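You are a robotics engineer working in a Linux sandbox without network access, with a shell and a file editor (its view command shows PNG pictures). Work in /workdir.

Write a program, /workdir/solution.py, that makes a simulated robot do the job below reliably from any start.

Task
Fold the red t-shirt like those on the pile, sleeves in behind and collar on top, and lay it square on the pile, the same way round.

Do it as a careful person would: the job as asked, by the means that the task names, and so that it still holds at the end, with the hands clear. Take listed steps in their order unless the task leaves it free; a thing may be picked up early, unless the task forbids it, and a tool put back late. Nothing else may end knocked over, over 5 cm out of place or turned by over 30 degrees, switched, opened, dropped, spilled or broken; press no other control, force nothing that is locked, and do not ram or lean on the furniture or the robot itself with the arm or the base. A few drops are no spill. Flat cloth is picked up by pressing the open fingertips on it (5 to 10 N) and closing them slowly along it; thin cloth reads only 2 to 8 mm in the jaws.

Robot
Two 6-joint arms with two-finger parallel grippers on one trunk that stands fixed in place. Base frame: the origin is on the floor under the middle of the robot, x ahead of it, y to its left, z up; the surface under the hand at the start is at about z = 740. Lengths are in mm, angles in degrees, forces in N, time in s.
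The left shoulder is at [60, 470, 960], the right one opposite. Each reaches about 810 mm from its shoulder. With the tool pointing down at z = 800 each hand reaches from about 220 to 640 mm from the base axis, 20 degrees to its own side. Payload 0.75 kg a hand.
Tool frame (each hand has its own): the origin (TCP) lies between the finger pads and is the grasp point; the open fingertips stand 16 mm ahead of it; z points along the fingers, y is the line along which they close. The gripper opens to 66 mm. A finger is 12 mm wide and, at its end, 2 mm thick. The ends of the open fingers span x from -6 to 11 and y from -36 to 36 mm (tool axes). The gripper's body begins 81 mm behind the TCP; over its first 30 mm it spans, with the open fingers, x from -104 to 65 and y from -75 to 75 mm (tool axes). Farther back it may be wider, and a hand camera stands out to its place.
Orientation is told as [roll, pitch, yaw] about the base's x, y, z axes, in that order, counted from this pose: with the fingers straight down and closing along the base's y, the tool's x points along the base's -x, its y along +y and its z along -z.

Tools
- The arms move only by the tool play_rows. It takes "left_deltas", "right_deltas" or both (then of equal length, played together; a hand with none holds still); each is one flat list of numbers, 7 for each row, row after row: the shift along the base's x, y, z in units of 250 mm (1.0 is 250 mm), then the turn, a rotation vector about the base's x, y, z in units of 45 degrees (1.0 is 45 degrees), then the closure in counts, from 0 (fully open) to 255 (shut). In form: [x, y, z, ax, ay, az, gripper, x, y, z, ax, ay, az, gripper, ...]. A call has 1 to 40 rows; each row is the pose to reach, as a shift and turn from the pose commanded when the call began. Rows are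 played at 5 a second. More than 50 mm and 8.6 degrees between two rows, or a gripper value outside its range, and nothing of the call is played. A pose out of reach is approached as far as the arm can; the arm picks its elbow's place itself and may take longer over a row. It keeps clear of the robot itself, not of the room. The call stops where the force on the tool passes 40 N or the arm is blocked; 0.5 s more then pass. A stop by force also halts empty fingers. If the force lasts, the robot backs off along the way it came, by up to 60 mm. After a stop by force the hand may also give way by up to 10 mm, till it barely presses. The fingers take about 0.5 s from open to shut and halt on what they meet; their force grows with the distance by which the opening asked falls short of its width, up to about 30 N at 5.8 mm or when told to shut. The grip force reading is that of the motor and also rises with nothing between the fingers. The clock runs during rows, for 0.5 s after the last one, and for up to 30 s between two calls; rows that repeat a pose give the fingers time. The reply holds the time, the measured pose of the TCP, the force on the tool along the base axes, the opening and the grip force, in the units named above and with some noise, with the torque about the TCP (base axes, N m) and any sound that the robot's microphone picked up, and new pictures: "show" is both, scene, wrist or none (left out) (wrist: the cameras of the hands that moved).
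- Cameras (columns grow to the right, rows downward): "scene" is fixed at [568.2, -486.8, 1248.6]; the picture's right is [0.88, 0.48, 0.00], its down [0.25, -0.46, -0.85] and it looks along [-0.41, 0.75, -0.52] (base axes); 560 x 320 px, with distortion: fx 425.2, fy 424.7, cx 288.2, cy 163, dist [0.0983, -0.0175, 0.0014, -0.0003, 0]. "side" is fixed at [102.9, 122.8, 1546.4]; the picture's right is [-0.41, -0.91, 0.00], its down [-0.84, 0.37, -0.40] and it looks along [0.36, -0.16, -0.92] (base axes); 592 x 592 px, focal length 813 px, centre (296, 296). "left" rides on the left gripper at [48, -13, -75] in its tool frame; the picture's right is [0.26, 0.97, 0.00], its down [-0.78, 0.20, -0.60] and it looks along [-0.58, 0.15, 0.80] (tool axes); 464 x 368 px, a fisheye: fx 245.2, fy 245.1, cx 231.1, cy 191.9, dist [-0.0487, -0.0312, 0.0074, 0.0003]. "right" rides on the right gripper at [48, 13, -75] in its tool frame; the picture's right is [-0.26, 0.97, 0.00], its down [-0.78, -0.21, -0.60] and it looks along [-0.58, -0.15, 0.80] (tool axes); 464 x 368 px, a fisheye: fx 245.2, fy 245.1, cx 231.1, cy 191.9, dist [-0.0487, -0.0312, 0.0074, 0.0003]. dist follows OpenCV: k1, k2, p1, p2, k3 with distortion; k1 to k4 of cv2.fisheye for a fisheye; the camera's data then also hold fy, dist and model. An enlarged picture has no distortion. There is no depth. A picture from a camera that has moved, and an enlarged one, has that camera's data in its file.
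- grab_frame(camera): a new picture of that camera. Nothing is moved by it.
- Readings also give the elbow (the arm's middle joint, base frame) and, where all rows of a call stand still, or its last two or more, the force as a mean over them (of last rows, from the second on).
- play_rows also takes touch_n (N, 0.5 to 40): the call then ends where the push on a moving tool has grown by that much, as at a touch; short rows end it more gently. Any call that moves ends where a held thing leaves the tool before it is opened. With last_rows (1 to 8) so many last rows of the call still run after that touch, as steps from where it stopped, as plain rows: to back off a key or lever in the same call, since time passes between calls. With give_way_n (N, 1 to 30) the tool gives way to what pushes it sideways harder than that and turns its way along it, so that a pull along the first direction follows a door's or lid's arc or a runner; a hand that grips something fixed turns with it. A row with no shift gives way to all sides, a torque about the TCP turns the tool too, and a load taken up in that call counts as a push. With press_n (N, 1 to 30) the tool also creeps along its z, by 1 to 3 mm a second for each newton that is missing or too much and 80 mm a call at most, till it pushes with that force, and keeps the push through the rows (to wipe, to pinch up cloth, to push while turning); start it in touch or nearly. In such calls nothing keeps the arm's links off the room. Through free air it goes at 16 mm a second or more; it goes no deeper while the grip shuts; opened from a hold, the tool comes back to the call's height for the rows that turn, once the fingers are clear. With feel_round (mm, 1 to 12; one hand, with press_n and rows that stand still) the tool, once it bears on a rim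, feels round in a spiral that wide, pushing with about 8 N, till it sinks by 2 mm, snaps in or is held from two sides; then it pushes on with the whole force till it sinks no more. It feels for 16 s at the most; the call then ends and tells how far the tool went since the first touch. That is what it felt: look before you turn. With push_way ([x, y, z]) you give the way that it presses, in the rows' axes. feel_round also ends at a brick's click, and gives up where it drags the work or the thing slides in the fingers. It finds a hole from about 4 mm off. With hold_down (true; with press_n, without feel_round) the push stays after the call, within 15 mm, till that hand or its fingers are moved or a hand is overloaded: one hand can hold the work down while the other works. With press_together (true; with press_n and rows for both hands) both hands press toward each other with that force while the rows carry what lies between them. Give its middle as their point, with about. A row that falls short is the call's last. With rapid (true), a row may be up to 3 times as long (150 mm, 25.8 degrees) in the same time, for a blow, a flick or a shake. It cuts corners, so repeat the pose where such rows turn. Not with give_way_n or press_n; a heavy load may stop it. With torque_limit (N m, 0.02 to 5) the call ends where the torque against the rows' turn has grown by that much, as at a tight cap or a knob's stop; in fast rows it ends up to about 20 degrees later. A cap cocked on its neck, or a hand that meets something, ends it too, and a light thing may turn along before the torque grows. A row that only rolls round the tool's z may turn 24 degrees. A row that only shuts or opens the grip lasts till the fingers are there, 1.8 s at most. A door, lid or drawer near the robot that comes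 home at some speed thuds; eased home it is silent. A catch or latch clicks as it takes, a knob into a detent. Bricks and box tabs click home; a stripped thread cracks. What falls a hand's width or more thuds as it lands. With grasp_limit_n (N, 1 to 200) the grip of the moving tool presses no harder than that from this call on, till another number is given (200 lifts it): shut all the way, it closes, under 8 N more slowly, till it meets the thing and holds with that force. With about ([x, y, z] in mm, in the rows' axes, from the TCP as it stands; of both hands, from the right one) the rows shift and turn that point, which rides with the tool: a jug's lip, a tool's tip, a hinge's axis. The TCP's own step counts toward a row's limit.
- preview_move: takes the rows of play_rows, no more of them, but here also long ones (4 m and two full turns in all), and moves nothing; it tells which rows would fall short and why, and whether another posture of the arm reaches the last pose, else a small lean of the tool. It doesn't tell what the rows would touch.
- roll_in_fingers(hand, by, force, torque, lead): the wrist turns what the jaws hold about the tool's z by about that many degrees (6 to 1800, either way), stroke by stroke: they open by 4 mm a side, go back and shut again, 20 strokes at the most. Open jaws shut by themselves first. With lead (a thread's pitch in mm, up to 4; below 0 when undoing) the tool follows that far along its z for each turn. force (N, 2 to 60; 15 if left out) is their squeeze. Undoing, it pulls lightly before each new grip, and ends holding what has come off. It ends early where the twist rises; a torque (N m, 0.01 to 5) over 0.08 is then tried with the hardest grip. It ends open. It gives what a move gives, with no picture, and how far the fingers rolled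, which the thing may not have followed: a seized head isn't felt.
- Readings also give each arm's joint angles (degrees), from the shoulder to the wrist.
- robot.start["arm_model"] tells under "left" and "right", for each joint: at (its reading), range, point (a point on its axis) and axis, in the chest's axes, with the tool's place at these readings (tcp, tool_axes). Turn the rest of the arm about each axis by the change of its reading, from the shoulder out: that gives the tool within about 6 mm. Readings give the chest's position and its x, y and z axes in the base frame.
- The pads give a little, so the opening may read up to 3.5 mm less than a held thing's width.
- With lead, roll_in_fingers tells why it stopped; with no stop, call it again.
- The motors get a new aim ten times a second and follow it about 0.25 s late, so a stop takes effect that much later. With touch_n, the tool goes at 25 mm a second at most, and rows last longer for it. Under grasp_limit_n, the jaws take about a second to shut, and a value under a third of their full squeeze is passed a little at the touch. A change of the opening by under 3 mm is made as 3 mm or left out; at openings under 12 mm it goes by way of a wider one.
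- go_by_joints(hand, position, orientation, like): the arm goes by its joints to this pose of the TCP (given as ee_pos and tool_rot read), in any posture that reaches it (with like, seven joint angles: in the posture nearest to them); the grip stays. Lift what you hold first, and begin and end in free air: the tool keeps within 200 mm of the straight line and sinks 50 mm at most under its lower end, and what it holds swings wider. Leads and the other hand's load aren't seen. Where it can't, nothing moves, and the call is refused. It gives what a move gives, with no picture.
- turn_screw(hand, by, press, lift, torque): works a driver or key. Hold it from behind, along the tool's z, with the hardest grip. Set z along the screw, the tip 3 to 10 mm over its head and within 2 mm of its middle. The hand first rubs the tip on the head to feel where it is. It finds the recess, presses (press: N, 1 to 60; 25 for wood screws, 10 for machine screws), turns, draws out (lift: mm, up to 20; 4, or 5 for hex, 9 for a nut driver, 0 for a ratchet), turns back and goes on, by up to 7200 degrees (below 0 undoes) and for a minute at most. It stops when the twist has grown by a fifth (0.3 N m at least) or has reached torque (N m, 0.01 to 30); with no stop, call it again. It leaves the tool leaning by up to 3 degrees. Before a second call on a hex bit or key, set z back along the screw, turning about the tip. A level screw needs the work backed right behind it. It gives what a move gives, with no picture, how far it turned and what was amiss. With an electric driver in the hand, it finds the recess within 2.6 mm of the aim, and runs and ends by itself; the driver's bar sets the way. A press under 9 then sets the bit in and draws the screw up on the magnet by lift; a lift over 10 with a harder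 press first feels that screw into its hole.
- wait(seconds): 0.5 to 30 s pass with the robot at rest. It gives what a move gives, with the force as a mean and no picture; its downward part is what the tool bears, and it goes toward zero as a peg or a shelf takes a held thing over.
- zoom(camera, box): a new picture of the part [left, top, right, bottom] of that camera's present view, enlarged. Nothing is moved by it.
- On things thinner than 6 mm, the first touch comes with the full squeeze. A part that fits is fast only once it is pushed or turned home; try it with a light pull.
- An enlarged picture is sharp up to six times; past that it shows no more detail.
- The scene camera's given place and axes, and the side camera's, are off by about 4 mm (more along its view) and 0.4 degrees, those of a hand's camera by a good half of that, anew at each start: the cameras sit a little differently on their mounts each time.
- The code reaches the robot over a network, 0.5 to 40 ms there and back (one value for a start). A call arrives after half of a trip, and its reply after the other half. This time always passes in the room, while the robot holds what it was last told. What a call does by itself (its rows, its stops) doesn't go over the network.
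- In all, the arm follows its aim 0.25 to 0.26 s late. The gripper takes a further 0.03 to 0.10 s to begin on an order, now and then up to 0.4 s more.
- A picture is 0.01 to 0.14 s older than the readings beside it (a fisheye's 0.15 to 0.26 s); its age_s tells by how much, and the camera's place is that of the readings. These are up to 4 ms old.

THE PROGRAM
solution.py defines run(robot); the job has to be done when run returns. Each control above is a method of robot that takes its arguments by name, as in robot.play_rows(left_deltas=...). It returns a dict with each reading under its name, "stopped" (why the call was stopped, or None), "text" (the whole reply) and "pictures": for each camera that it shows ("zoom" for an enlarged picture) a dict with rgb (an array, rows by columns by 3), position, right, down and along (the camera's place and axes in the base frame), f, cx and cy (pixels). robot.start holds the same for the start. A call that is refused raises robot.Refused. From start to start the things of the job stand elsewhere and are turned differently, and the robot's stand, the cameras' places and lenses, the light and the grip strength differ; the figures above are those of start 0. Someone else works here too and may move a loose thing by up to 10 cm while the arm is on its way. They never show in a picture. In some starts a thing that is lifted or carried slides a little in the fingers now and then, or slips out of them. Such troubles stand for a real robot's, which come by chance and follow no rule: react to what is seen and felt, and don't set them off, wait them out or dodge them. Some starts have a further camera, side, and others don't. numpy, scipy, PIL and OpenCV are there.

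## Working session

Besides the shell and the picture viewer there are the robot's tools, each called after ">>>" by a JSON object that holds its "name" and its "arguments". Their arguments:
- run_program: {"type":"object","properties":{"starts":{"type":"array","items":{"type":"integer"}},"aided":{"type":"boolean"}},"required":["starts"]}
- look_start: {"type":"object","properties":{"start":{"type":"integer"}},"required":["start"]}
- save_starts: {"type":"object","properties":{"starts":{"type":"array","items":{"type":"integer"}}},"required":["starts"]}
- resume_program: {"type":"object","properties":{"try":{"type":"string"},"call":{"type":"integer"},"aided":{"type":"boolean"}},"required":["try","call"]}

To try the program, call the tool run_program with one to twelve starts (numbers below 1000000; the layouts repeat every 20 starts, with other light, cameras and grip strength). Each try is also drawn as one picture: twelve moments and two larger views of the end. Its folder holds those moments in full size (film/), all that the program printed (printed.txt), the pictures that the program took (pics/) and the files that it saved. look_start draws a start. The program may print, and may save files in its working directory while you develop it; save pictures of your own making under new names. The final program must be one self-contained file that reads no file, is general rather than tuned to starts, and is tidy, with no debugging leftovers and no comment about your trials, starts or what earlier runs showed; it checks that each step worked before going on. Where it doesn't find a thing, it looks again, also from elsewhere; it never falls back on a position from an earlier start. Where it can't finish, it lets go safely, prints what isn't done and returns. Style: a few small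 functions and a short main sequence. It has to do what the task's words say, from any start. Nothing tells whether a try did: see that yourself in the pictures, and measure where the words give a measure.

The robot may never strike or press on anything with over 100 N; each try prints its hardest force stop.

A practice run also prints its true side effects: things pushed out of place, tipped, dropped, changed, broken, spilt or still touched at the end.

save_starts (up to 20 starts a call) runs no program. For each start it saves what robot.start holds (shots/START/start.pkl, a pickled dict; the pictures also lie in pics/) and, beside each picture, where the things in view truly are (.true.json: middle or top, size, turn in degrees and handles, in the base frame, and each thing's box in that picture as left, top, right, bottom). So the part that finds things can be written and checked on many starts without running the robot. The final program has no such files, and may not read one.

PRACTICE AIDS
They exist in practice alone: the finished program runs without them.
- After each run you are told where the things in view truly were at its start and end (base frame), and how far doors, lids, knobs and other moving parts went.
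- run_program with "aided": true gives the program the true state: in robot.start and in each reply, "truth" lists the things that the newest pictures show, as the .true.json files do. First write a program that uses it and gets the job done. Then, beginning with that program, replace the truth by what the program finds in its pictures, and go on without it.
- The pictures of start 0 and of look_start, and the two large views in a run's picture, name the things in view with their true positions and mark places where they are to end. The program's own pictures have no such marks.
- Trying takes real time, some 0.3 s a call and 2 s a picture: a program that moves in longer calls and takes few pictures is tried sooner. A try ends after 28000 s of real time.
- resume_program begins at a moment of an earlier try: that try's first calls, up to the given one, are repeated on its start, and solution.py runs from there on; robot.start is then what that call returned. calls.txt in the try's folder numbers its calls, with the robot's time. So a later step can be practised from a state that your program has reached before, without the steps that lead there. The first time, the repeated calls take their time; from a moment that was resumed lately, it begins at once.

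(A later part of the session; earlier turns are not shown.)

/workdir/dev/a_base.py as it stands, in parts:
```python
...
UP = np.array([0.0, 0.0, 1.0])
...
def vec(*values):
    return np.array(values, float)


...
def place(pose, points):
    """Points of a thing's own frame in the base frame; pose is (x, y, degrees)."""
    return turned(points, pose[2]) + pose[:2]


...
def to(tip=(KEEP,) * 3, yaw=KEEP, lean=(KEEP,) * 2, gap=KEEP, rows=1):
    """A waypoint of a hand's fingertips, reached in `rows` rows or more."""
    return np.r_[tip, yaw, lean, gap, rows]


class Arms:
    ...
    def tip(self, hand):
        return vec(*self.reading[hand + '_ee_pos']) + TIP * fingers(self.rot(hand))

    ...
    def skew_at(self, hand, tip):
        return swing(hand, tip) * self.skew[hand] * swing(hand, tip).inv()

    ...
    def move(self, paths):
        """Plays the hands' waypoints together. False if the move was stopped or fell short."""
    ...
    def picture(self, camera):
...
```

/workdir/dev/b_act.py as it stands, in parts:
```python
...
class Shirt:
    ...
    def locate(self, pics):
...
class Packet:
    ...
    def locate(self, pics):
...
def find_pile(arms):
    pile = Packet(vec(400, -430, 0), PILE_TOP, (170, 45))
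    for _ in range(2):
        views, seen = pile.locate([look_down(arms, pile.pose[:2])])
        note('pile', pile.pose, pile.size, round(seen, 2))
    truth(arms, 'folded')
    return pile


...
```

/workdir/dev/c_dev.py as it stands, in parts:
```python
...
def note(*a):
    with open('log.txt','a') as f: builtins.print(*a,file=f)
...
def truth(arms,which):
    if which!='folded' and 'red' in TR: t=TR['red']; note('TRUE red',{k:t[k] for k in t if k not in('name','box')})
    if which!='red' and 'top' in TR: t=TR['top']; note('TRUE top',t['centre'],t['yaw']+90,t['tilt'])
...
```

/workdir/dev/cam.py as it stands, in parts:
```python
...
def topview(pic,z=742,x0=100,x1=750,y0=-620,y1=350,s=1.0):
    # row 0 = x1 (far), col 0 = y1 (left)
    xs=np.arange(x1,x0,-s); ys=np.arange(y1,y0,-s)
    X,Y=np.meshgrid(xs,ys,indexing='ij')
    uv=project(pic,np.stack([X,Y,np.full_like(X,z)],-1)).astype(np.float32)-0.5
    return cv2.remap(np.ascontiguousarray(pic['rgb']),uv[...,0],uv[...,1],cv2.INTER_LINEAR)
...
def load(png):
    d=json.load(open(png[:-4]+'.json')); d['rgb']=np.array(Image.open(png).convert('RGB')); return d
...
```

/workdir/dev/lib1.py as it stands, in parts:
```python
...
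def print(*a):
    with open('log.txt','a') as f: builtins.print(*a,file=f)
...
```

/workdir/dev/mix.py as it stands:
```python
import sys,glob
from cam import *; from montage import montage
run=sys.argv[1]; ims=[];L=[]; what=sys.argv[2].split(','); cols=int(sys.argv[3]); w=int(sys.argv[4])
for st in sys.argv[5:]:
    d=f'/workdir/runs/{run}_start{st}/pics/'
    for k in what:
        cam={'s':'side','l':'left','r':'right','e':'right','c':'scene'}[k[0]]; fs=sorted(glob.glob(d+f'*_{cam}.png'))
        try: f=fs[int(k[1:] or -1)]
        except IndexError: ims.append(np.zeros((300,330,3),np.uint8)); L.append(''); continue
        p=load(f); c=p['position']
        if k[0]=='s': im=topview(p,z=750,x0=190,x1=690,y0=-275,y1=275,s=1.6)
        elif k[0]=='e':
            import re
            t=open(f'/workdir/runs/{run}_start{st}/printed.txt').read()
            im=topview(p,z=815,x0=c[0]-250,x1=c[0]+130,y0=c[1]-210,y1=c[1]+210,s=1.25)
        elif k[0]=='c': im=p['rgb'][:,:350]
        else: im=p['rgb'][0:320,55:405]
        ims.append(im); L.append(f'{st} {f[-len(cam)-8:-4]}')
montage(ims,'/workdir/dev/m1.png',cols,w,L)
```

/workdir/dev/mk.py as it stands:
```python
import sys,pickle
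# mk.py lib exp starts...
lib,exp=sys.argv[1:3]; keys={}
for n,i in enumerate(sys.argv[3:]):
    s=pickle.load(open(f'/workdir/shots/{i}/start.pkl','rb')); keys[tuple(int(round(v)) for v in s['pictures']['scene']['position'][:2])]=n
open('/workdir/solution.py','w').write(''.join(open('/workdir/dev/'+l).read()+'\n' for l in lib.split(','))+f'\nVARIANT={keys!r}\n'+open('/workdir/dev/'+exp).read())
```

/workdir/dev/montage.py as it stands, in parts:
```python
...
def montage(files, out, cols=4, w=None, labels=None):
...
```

```bash
cd /workdir/dev; cat > t4.py <<'EOF'
import glob,json,sys
from cam import *
G={}; exec(open('a_base.py').read()+open('b_act.py').read(),G)
np.set_printoptions(precision=1,suppress=True)
for st in [19,1,11,13,17,29,24,14]:
    p=load(f'/workdir/runs/011_start{st}/pics/007_right.png') if glob.glob(f'/workdir/runs/011_start{st}/pics/007_right.png') else load(f'/workdir/runs/011_start{st}/pics/006_right.png')
    for k in('position','right','down','along'): p[k]=np.array(p[k])
    p['map']=G['cloth_map'](p['rgb']); p['hand']='right'; p['tip']=p['position']-[0,0,100]
    tr=[t for f in glob.glob(f'/workdir/shots/{st}/pics/*.true.json') for t in json.load(open(f))['things'] if t['name'].startswith('folded')]
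    t=max(tr,key=lambda t:t['centre'][2])
    pile=G['Packet'](np.array([400.,-430,0]),800.,(170,45)); v,seen=pile.locate([p])
    print(st,pile.pose,pile.size,round(seen,2),t['centre'],t['yaw']+90)
EOF
python3 t4.py
```

```text
19 [ 354.1 -427.8  -16.2] [212.2 177.1] 0.95 [374.0, -435.0, 792.0] -18.0
1 [ 345.9 -454.9    5.4] [216.2 177.7] 0.92 [376.0, -444.0, 792.0] 5.0
11 [ 393.  -440.6   24.8] [206.8 173.5] 0.97 [404.0, -440.0, 792.0] 27.0
13 [ 360.4 -455.3   25.7] [214.8 178.4] 0.98 [386.0, -448.0, 792.0] 25.0
17 [ 441.4 -475.   -14.4] [227.2 176.2] 0.68 [462.0, -462.0, 792.0] -17.0
29 [ 329.6 -440.2   20.2] [207.1 174.8] 0.91 [342.0, -442.0, 792.0] 16.0
24 [ 378.8 -413.4  -26.5] [207.7 175.9] 0.94 [390.0, -422.0, 792.0] -27.0
14 [ 420.  -370.6  -27.9] [214.8 177.5] 0.97 [442.0, -400.0, 792.0] -24.0
```

```bash
cd /workdir/dev; python3 - <<'EOF'
s=open('b_act.py').read()
s=s.replace("""    truth(arms, 'folded')
    return pile
""","""    for spot, height in (((0, 0), 110), ((-60, -60), 45)):
        arms.move({'right': [to(vec(*place(pile.pose, spot), pile.z + height), pile.pose[2], (0, 0), 66), to(rows=2)]})
        arms.picture('right')
        note('near', arms.tip('right'), np.degrees(arms.skew_at('right', arms.tip('right')).as_rotvec()))
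    arms.move({'right': [to(arms.aim['right'][:3] + UP * 90)]})
    truth(arms, 'folded')
    if 'top' in TR: pile.pose = vec(*TR['top']['centre'][:2], TR['top']['yaw'] + 90)
    return pile
""")
open('b_act.py','w').write(s)
EOF
cd /workdir; python3 dev/mk.py a_base.py,b_act.py,c_dev.py e9.py 19 59 119 139 39 1 11 13 17 29 24 14; cd dev; python3 mock.py 29; grep -E "^(spin|tow|ABORT|Trace)" /tmp/mock/log.txt | cut -c1-170
```

```text
29 time 118 calls 100 pile [ 342. -442.   16.]
spin [344.3   0.6 180. ] [430.  -20.   81.8] [ 89.5 -72.9] 50.84819581783236
tow [428.9 -20.   78.9] [ 342. -442.   16.] [-80.2 -59.8] [-19.  -19.3 -19.9 -20.7 -21.6 -22.5 -23.1 -23.1] [[ 472.2  475.7  465.   440.   400.6  347.3  281.4]
```

>>> {"name": "run_program", "arguments": {"starts": [19,59,119,139,39,1,11,13,17,29,24,14], "aided": true}}

```text
start 19: the program ran to its end; ended at 161 s after 114 calls; force stops 0; side effects: none; picture: runs/012_start19/film.png
truly, at the start (base frame, mm): red t-shirt middle [421.0, 0.0, 742.0], its own corners (two of the hem, then the upper outer ends) [[189.0, -167.0, 742.0], [190.0, 166.0, 742.0], [536.0, 252.0, 743.0], [536.0, -253.0, 743.0]], the middle of its top edge [624.0, 0.0, 742.0], 100% lying open; folded red t-shirt middle [374.0, -435.0, 792.0], turned -108.0 degrees; folded red t-shirt middle [379.0, -434.0, 771.0], turned -107.0 degrees; folded red t-shirt middle [372.0, -437.0, 750.0], turned -110.0 degrees
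truly, at the end (base frame, mm): red t-shirt middle [411.0, -423.0, 808.0], its own corners (two of the hem, then the upper outer ends) [[544.0, -433.0, 765.0], [514.0, -498.0, 762.0], [418.0, -432.0, 810.0], [400.0, -333.0, 790.0]], the middle of its top edge [464.0, -464.0, 808.0], 29% lying open; folded red t-shirt middle [373.0, -436.0, 792.0], turned -110.0 degrees; folded red t-shirt middle [379.0, -434.0, 771.0], turned -107.0 degrees; folded red t-shirt middle [372.0, -437.0, 750.0], turned -110.0 degrees

start 59: the program ran to its end; ended at 144 s after 102 calls; force stops 0; side effects: none; picture: runs/012_start59/film.png
truly, at the start (base frame, mm): red t-shirt middle [421.0, 0.0, 742.0], its own corners (two of the hem, then the upper outer ends) [[189.0, -167.0, 742.0], [190.0, 166.0, 742.0], [536.0, 252.0, 743.0], [536.0, -253.0, 743.0]], the middle of its top edge [624.0, 0.0, 742.0], 100% lying open; folded red t-shirt middle [374.0, -435.0, 792.0], turned -108.0 degrees; folded red t-shirt middle [379.0, -434.0, 771.0], turned -107.0 degrees; folded red t-shirt middle [372.0, -437.0, 750.0], turned -110.0 degrees
truly, at the end (base frame, mm): red t-shirt middle [374.0, -421.0, 810.0], its own corners (two of the hem, then the upper outer ends) [[513.0, -397.0, 806.0], [467.0, -529.0, 807.0], [381.0, -431.0, 807.0], [347.0, -315.0, 764.0]], the middle of its top edge [468.0, -446.0, 808.0], 34% lying open; folded red t-shirt middle [373.0, -436.0, 792.0], turned -108.0 degrees; folded red t-shirt middle [379.0, -434.0, 771.0], turned -107.0 degrees; folded red t-shirt middle [372.0, -437.0, 750.0], turned -110.0 degrees

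start 119: the program ran to its end; ended at 96 s after 68 calls; force stops 0; side effects: give tee is still touched; picture: runs/012_start119/film.png
truly, at the start (base frame, mm): red t-shirt middle [421.0, 0.0, 742.0], its own corners (two of the hem, then the upper outer ends) [[189.0, -167.0, 742.0], [190.0, 166.0, 742.0], [536.0, 252.0, 743.0], [536.0, -253.0, 743.0]], the middle of its top edge [624.0, 0.0, 742.0], 100% lying open; folded red t-shirt middle [374.0, -435.0, 792.0], turned -108.0 degrees; folded red t-shirt middle [379.0, -434.0, 771.0], turned -107.0 degrees; folded red t-shirt middle [372.0, -437.0, 750.0], turned -110.0 degrees
truly, at the end (base frame, mm): red t-shirt middle [454.0, -17.0, 747.0], its own corners (two of the hem, then the upper outer ends) [[239.0, -73.0, 754.0], [229.0, 47.0, 763.0], [567.0, -53.0, 756.0], [560.0, 0.0, 762.0]], the middle of its top edge [642.0, 2.0, 751.0], 56% lying open; folded red t-shirt middle [379.0, -434.0, 771.0], turned -107.0 degrees; folded red t-shirt middle [374.0, -435.0, 792.0], turned -108.0 degrees; folded red t-shirt middle [372.0, -437.0, 750.0], turned -110.0 degrees
ABORT pinch

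start 139: the program ran to its end; ended at 158 s after 113 calls; force stops 0; side effects: none; picture: runs/012_start139/film.png
truly, at the start (base frame, mm): red t-shirt middle [421.0, 0.0, 742.0], its own corners (two of the hem, then the upper outer ends) [[189.0, -167.0, 742.0], [190.0, 166.0, 742.0], [536.0, 252.0, 743.0], [536.0, -253.0, 743.0]], the middle of its top edge [624.0, 0.0, 742.0], 100% lying open; folded red t-shirt middle [374.0, -435.0, 792.0], turned -108.0 degrees; folded red t-shirt middle [379.0, -434.0, 771.0], turned -107.0 degrees; folded red t-shirt middle [372.0, -437.0, 750.0], turned -110.0 degrees
truly, at the end (base frame, mm): red t-shirt middle [394.0, -448.0, 811.0], its own corners (two of the hem, then the upper outer ends) [[513.0, -446.0, 767.0], [466.0, -547.0, 770.0], [389.0, -489.0, 807.0], [386.0, -431.0, 807.0]], the middle of its top edge [460.0, -506.0, 809.0], 29% lying open; folded red t-shirt middle [369.0, -437.0, 792.0], turned -111.0 degrees; folded red t-shirt middle [379.0, -434.0, 771.0], turned -107.0 degrees; folded red t-shirt middle [372.0, -437.0, 750.0], turned -110.0 degrees

start 39: the program ran to its end; ended at 171 s after 121 calls; force stops 0; side effects: none; picture: runs/012_start39/film.png
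truly, at the start (base frame, mm): red t-shirt middle [421.0, 0.0, 742.0], its own corners (two of the hem, then the upper outer ends) [[189.0, -167.0, 742.0], [190.0, 166.0, 742.0], [536.0, 252.0, 743.0], [536.0, -253.0, 743.0]], the middle of its top edge [624.0, 0.0, 742.0], 100% lying open; folded red t-shirt middle [374.0, -435.0, 792.0], turned -108.0 degrees; folded red t-shirt middle [379.0, -434.0, 771.0], turned -107.0 degrees; folded red t-shirt middle [372.0, -437.0, 750.0], turned -110.0 degrees
truly, at the end (base frame, mm): red t-shirt middle [401.0, -418.0, 807.0], its own corners (two of the hem, then the upper outer ends) [[545.0, -396.0, 764.0], [519.0, -510.0, 787.0], [408.0, -414.0, 807.0], [396.0, -380.0, 808.0]], the middle of its top edge [466.0, -451.0, 809.0], 32% lying open; folded red t-shirt middle [374.0, -435.0, 792.0], turned -109.0 degrees; folded red t-shirt middle [379.0, -434.0, 771.0], turned -107.0 degrees; folded red t-shirt middle [372.0, -437.0, 750.0], turned -110.0 degrees

start 1: the program ran to its end; ended at 155 s after 105 calls; force stops 0; side effects: none; picture: runs/012_start1/film.png
truly, at the start (base frame, mm): red t-shirt middle [421.0, 0.0, 742.0], its own corners (two of the hem, then the upper outer ends) [[189.0, -167.0, 742.0], [190.0, 166.0, 742.0], [536.0, 252.0, 743.0], [536.0, -253.0, 743.0]], the middle of its top edge [624.0, 0.0, 742.0], 100% lying open; folded red t-shirt middle [376.0, -444.0, 792.0], turned -85.0 degrees; folded red t-shirt middle [383.0, -434.0, 771.0], turned -84.0 degrees; folded red t-shirt middle [378.0, -443.0, 750.0], turned -86.0 degrees
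truly, at the end (base frame, mm): red t-shirt middle [373.0, -444.0, 814.0], its own corners (two of the hem, then the upper outer ends) [[495.0, -394.0, 807.0], [487.0, -514.0, 821.0], [370.0, -437.0, 808.0], [344.0, -396.0, 811.0]], the middle of its top edge [467.0, -433.0, 809.0], 32% lying open; folded red t-shirt middle [376.0, -444.0, 792.0], turned -85.0 degrees; folded red t-shirt middle [383.0, -434.0, 771.0], turned -84.0 degrees; folded red t-shirt middle [378.0, -443.0, 750.0], turned -86.0 degrees

start 11: the program ran to its end; ended at 143 s after 100 calls; force stops 0; side effects: none; picture: runs/012_start11/film.png
truly, at the start (base frame, mm): red t-shirt middle [421.0, 0.0, 742.0], its own corners (two of the hem, then the upper outer ends) [[190.0, -167.0, 742.0], [190.0, 166.0, 742.0], [536.0, 252.0, 743.0], [536.0, -252.0, 743.0]], the middle of its top edge [624.0, 0.0, 742.0], 100% lying open; folded red t-shirt middle [404.0, -440.0, 792.0], turned -63.0 degrees; folded red t-shirt middle [406.0, -437.0, 771.0], turned -62.0 degrees; folded red t-shirt middle [405.0, -446.0, 750.0], turned -64.0 degrees
truly, at the end (base frame, mm): red t-shirt middle [372.0, -432.0, 809.0], its own corners (two of the hem, then the upper outer ends) [[452.0, -339.0, 812.0], [499.0, -422.0, 813.0], [352.0, -437.0, 807.0], [275.0, -380.0, 775.0]], the middle of its top edge [457.0, -377.0, 810.0], 30% lying open; folded red t-shirt middle [405.0, -456.0, 792.0], turned -59.0 degrees; folded red t-shirt middle [406.0, -438.0, 771.0], turned -61.0 degrees; folded red t-shirt middle [405.0, -446.0, 750.0], turned -64.0 degrees

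start 13: the program ran to its end; ended at 171 s after 120 calls; force stops 0; side effects: none; picture: runs/012_start13/film.png
truly, at the start (base frame, mm): red t-shirt middle [421.0, 0.0, 742.0], its own corners (two of the hem, then the upper outer ends) [[189.0, -167.0, 742.0], [190.0, 166.0, 742.0], [536.0, 252.0, 743.0], [536.0, -253.0, 743.0]], the middle of its top edge [624.0, 0.0, 742.0], 100% lying open; folded red t-shirt middle [386.0, -448.0, 792.0], turned -65.0 degrees; folded red t-shirt middle [389.0, -445.0, 771.0], turned -64.0 degrees; folded red t-shirt middle [387.0, -453.0, 750.0], turned -66.0 degrees
truly, at the end (base frame, mm): red t-shirt middle [372.0, -428.0, 808.0], its own corners (two of the hem, then the upper outer ends) [[458.0, -331.0, 788.0], [506.0, -451.0, 811.0], [402.0, -457.0, 807.0], [332.0, -393.0, 813.0]], the middle of its top edge [458.0, -392.0, 809.0], 31% lying open; folded red t-shirt middle [389.0, -461.0, 792.0], turned -63.0 degrees; folded red t-shirt middle [389.0, -446.0, 771.0], turned -64.0 degrees; folded red t-shirt middle [387.0, -453.0, 750.0], turned -66.0 degrees

start 17: the program ran to its end; ended at 95 s after 68 calls; force stops 0; side effects: give tee is still touched; picture: runs/012_start17/film.png
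truly, at the start (base frame, mm): red t-shirt middle [421.0, 0.0, 742.0], its own corners (two of the hem, then the upper outer ends) [[189.0, -167.0, 742.0], [190.0, 166.0, 742.0], [536.0, 252.0, 743.0], [536.0, -253.0, 743.0]], the middle of its top edge [624.0, 0.0, 742.0], 100% lying open; folded red t-shirt middle [462.0, -462.0, 792.0], turned -107.0 degrees; folded red t-shirt middle [467.0, -461.0, 771.0], turned -106.0 degrees; folded red t-shirt middle [460.0, -464.0, 750.0], turned -109.0 degrees
truly, at the end (base frame, mm): red t-shirt middle [471.0, -10.0, 746.0], its own corners (two of the hem, then the upper outer ends) [[247.0, -71.0, 758.0], [261.0, 33.0, 756.0], [582.0, -53.0, 755.0], [565.0, 16.0, 754.0]], the middle of its top edge [667.0, 5.0, 742.0], 58% lying open; folded red t-shirt middle [467.0, -461.0, 771.0], turned -106.0 degrees; folded red t-shirt middle [462.0, -462.0, 792.0], turned -107.0 degrees; folded red t-shirt middle [460.0, -464.0, 750.0], turned -109.0 degrees
ABORT pinch

start 29: the program ran to its end; ended at 108 s after 73 calls; force stops 2, the hardest at 40 N; side effects: give tee is still touched; picture: runs/012_start29/film.png
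truly, at the start (base frame, mm): red t-shirt middle [421.0, 0.0, 742.0], its own corners (two of the hem, then the upper outer ends) [[189.0, -167.0, 742.0], [190.0, 166.0, 742.0], [536.0, 252.0, 743.0], [536.0, -253.0, 743.0]], the middle of its top edge [624.0, 0.0, 742.0], 100% lying open; folded red t-shirt middle [342.0, -442.0, 792.0], turned -74.0 degrees; folded red t-shirt middle [347.0, -434.0, 771.0], turned -73.0 degrees; folded red t-shirt middle [344.0, -439.0, 750.0], turned -76.0 degrees
truly, at the end (base frame, mm): red t-shirt middle [333.0, 0.0, 755.0], its own corners (two of the hem, then the upper outer ends) [[199.0, 4.0, 750.0], [288.0, 107.0, 752.0], [318.0, 29.0, 745.0], [343.0, -25.0, 751.0]], the middle of its top edge [250.0, 42.0, 746.0], 27% lying open; folded red t-shirt middle [347.0, -434.0, 771.0], turned -73.0 degrees; folded red t-shirt middle [342.0, -442.0, 792.0], turned -74.0 degrees; folded red t-shirt middle [344.0, -439.0, 750.0], turned -76.0 degrees
ABORT slide

start 24: the program ran to its end; ended at 141 s after 101 calls; force stops 0; side effects: give tee is still touched; picture: runs/012_start24/film.png
truly, at the start (base frame, mm): red t-shirt middle [421.0, 0.0, 742.0], its own corners (two of the hem, then the upper outer ends) [[189.0, -167.0, 742.0], [190.0, 166.0, 742.0], [536.0, 252.0, 743.0], [536.0, -253.0, 743.0]], the middle of its top edge [624.0, 0.0, 742.0], 100% lying open; folded red t-shirt middle [390.0, -422.0, 792.0], turned -117.0 degrees; folded red t-shirt middle [395.0, -416.0, 771.0], turned -116.0 degrees; folded red t-shirt middle [387.0, -419.0, 750.0], turned -119.0 degrees
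truly, at the end (base frame, mm): red t-shirt middle [433.0, -30.0, 751.0], its own corners (two of the hem, then the upper outer ends) [[320.0, 38.0, 752.0], [426.0, 122.0, 756.0], [495.0, -24.0, 744.0], [414.0, -64.0, 747.0]], the middle of its top edge [360.0, 30.0, 746.0], 34% lying open; folded red t-shirt middle [395.0, -416.0, 771.0], turned -116.0 degrees; folded red t-shirt middle [387.0, -419.0, 750.0], turned -119.0 degrees; folded red t-shirt middle [390.0, -422.0, 792.0], turned -117.0 degrees
ABORT pinch

start 14: the program ran to its end; ended at 165 s after 107 calls; force stops 0; side effects: none; picture: runs/012_start14/film.png
truly, at the start (base frame, mm): red t-shirt middle [421.0, 0.0, 742.0], its own corners (two of the hem, then the upper outer ends) [[189.0, -167.0, 742.0], [190.0, 166.0, 742.0], [536.0, 252.0, 743.0], [536.0, -253.0, 743.0]], the middle of its top edge [624.0, 0.0, 742.0], 100% lying open; folded red t-shirt middle [442.0, -400.0, 792.0], turned -114.0 degrees; folded red t-shirt middle [447.0, -396.0, 771.0], turned -113.0 degrees; folded red t-shirt middle [439.0, -397.0, 750.0], turned -115.0 degrees
truly, at the end (base frame, mm): red t-shirt middle [432.0, -367.0, 809.0], its own corners (two of the hem, then the upper outer ends) [[576.0, -374.0, 784.0], [497.0, -481.0, 815.0], [419.0, -374.0, 811.0], [414.0, -299.0, 792.0]], the middle of its top edge [495.0, -406.0, 808.0], 28% lying open; folded red t-shirt middle [427.0, -439.0, 792.0], turned -110.0 degrees; folded red t-shirt middle [446.0, -397.0, 771.0], turned -113.0 degrees; folded red t-shirt middle [439.0, -398.0, 750.0], turned -115.0 degrees
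```

```bash
cd /workdir/dev; cat > sv.py <<'EOF'
import sys,glob
from cam import *; from montage import montage
# rectified side (or left cam) views at each survey
run=sys.argv[1]; idx=[int(i) for i in sys.argv[2].split(',')]; cols=int(sys.argv[3]); w=int(sys.argv[4]); ims=[];L=[]
for st in sys.argv[5:]:
    d=f'/workdir/runs/{run}_start{st}/pics/'; fs=sorted(glob.glob(d+'*_side.png'))
    for i in idx:
        if i>=len(fs): ims.append(np.zeros((300,300,3),np.uint8)); L.append(''); continue
        ims.append(topview(load(fs[i]),z=748,x0=180,x1=680,y0=-230,y1=230,s=1.3)); L.append(f'{st} s{i}')
montage(ims,'/workdir/dev/m1.png',cols,w,L)
EOF
for s in 19 59 119 139 39 1 11 13 17 29 24 14; do echo $s $(ls ../runs/012_start$s/pics/*_side.png 2>/dev/null | wc -l) $(grep -E "^pinch" ../runs/012_start$s/log.txt | awk '{printf "%s%s:%s ", substr($2,1,1),$3,$4}'); done; python3 sv.py 012 5,6,7 6 260 19 59 139 39 1 11 13 24 14 29
```

```text
19 8 r0:2.3 l0:2.3 l0:2.3 r0:2.3 l0:0.0 r0:2.0 l1:1.6 r0:3.5 r1:4.3
59 8 r0:2.3 l0:2.3 l0:2.3 r0:2.3 l0:2.6 r0:2.0 r0:5.6
119 6 r0:2.1 l0:2.4 l0:2.4 r0:2.1 l0:0.0 r0:0.0 l1:2.4 r1:0.0 r2:0.0
139 8 r0:2.7 l0:2.3 l0:2.3 r0:2.3 l0:1.6 r0:0.0 r1:3.1 r0:3.1 r1:4.3
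39 8 r0:2.2 l0:2.2 l0:2.2 r0:1.9 l0:0.0 r0:1.8 l1:2.2 r0:3.1 r1:3.9 r2:4.3
1 8 r0:2.2 l0:2.2 l0:2.2 r0:2.2 l0:1.2 r0:0.0 r1:2.8 r0:8.5
11 8 r0:3.2 l0:2.4 l0:2.4 r0:2.4 l0:1.4 r0:1.6 r0:4.3
13 9 r0:2.5 l0:2.2 l0:2.3 r0:4.0 l0:0.7 r0:0.0 l1:1.6 r1:0.0 r2:2.2 r0:7.6
17 6 r0:2.2 l0:1.9 l0:3.3 r0:2.4 l0:0.0 r0:0.0 l1:0.0 r1:0.0 l2:0.0 r2:0.0
29 7 r0:2.5 l0:2.2 l0:2.2 r0:2.8 l0:2.5 r0:2.2
24 8 r0:2.2 l0:2.2 l0:2.3 r0:2.5 l0:0.0 r0:1.8 l1:2.3 r0:0.0 r1:0.0 r2:1.0
14 8 r0:2.5 l0:2.2 l0:2.5 r0:2.5 l0:1.1 r0:0.0 r1:1.7 r0:5.0
```

View /workdir/dev/m1.png

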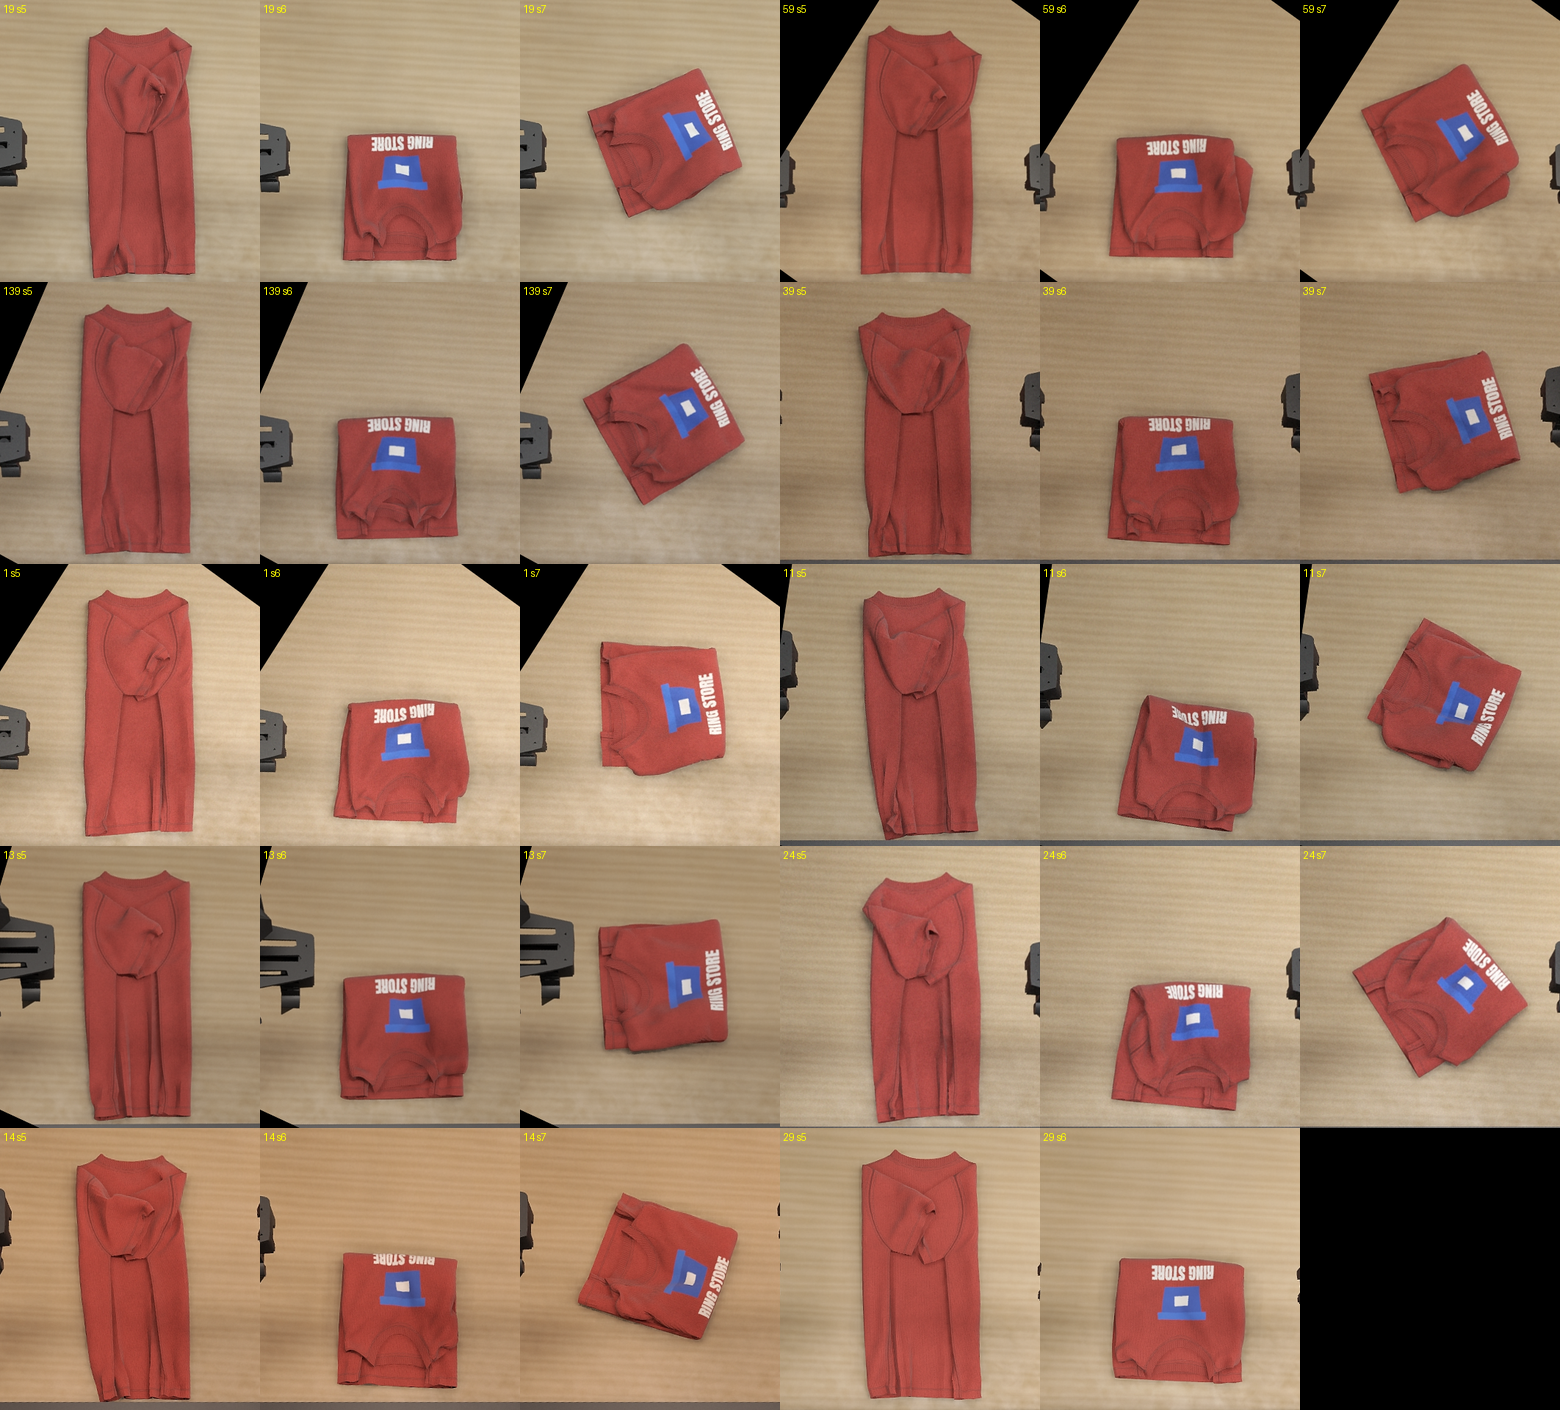

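```bash
cd /workdir/dev; python3 mix.py 012 l-6,l-5,l-4,l-3,l-2,r-1 6 260 19 59 139 39 1 11 13 14; for s in 19 59 139 39 1 11 13 14; do echo $s; head -1 ../runs/012_start$s/log.txt; grep -E "^(TRUE top|pile)" ../runs/012_start$s/log.txt | tr '\n' ' ' | sed 's/TRUE top//g'; echo; done
```

```text
19
{}
pile [ 360.7 -419.7  -18.6] [213.4 178.1] 0.95 pile [ 362.1 -419.2  -18.2] [207.6 175.7] 0.98  [374.0, -435.0, 792.0] -18.0 0  [374.0, -435.0, 792.0] -18.0 0  [374.0, -435.0, 792.0] -18.0 0  [373.0, -436.0, 792.0] -20.0 0  [373.0, -436.0, 792.0] -20.0 0  [373.0, -436.0, 792.0] -20.0 0 
59
{'gu': 'corner', 'cgap': 58, 'cbite': 44, 'ka': 40, 'kin': 4, 'kgap': 48, 'kbite': 34, 'ktwist': 0.8}
pile [ 363.6 -428.6  -19.7] [213.6 180.8] 0.94 pile [ 362.2 -427.5  -18.2] [210.3 178.9] 0.98  [374.0, -435.0, 792.0] -18.0 0  [374.0, -435.0, 792.0] -18.0 0  [374.0, -435.0, 792.0] -18.0 0  [374.0, -435.0, 792.0] -18.0 0  [373.0, -436.0, 792.0] -18.0 0  [373.0, -436.0, 792.0] -18.0 0 
139
{'gu': -80, 'ch': 140, 'kgap': 50, 'kbite': 36, 'ttaut': 6}
pile [ 362.5 -428.1  -19.1] [213.5 179.9] 0.94 pile [ 360.9 -426.8  -17.6] [210.1 177.6] 0.98  [374.0, -435.0, 792.0] -18.0 0  [374.0, -435.0, 792.0] -18.0 0  [374.0, -435.0, 792.0] -19.0 0  [371.0, -437.0, 792.0] -20.0 0  [369.0, -437.0, 792.0] -21.0 0  [369.0, -437.0, 792.0] -21.0 0 
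39
{'ch': 140, 'clean': 25, 'karc': 0.7, 'kpow': 1.5, 'inset': (40, 35)}
pile [ 365.4 -425.8  -20.5] [208.8 177.2] 0.94 pile [ 366.3 -427.7  -19. ] [204.8 175.2] 0.97  [374.0, -435.0, 792.0] -18.0 0  [374.0, -435.0, 792.0] -18.0 0  [374.0, -435.0, 792.0] -18.0 0  [374.0, -435.0, 792.0] -19.0 0  [374.0, -435.0, 792.0] -19.0 0  [374.0, -435.0, 792.0] -19.0 0 
1
{'gu': 'corner', 'cgap': 58, 'cbite': 44, 'ch': 140, 'clean': 25, 'karc': 0.95, 'kpow': 1.15, 'spin': 6}
pile [ 353.9 -456.2    9.3] [216.9 178.5] 0.91 pile [ 358.1 -453.7    7.4] [208.3 173.9] 0.9  [376.0, -444.0, 792.0] 5.0 0  [376.0, -444.0, 792.0] 5.0 0  [376.0, -444.0, 792.0] 5.0 0  [376.0, -444.0, 792.0] 5.0 0  [376.0, -444.0, 792.0] 5.0 0  [376.0, -444.0, 792.0] 5.0 0 
11
{'ch': 85, 'ch0': 82, 'kgap': 36, 'kbite': 22, 'inset': (15, 15)}
pile [ 390.4 -457.5   30. ] [210.  174.1] 0.97 pile [ 390.3 -456.7   27.6] [204.  171.8] 0.98  [404.0, -440.0, 792.0] 27.0 0  [404.0, -440.0, 792.0] 27.0 0  [404.0, -440.0, 792.0] 27.0 0  [404.0, -441.0, 792.0] 27.0 0  [405.0, -456.0, 792.0] 31.0 0  [405.0, -456.0, 792.0] 31.0 0 
13
{'gu': -35, 'least': 0, 'ch': 130, 'kland': 30, 'ksweep': 30}
pile [ 369.5 -462.8   26.6] [216.7 178. ] 0.95 pile [ 368.5 -463.4   26.7] [209.  175.5] 0.97  [386.0, -448.0, 792.0] 25.0 0  [386.0, -448.0, 792.0] 25.0 0  [386.0, -448.0, 792.0] 25.0 0  [386.0, -448.0, 792.0] 25.0 0  [389.0, -461.0, 792.0] 27.0 0  [389.0, -461.0, 792.0] 27.0 0 
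14
{'gu': -10, 'least': -20, 'cgap': 40, 'cbite': 28, 'kb': -10}
pile [ 439.3 -406.   -26.7] [203.  175.8] 0.8 pile [ 437.9 -404.9  -23.7] [202.4 173.6] 0.98  [442.0, -400.0, 792.0] -24.0 0  [442.0, -400.0, 792.0] -24.0 0  [442.0, -401.0, 792.0] -24.0 0  [427.0, -438.0, 792.0] -20.0 0  [427.0, -439.0, 792.0] -20.0 0  [427.0, -439.0, 792.0] -20.0 0 
```

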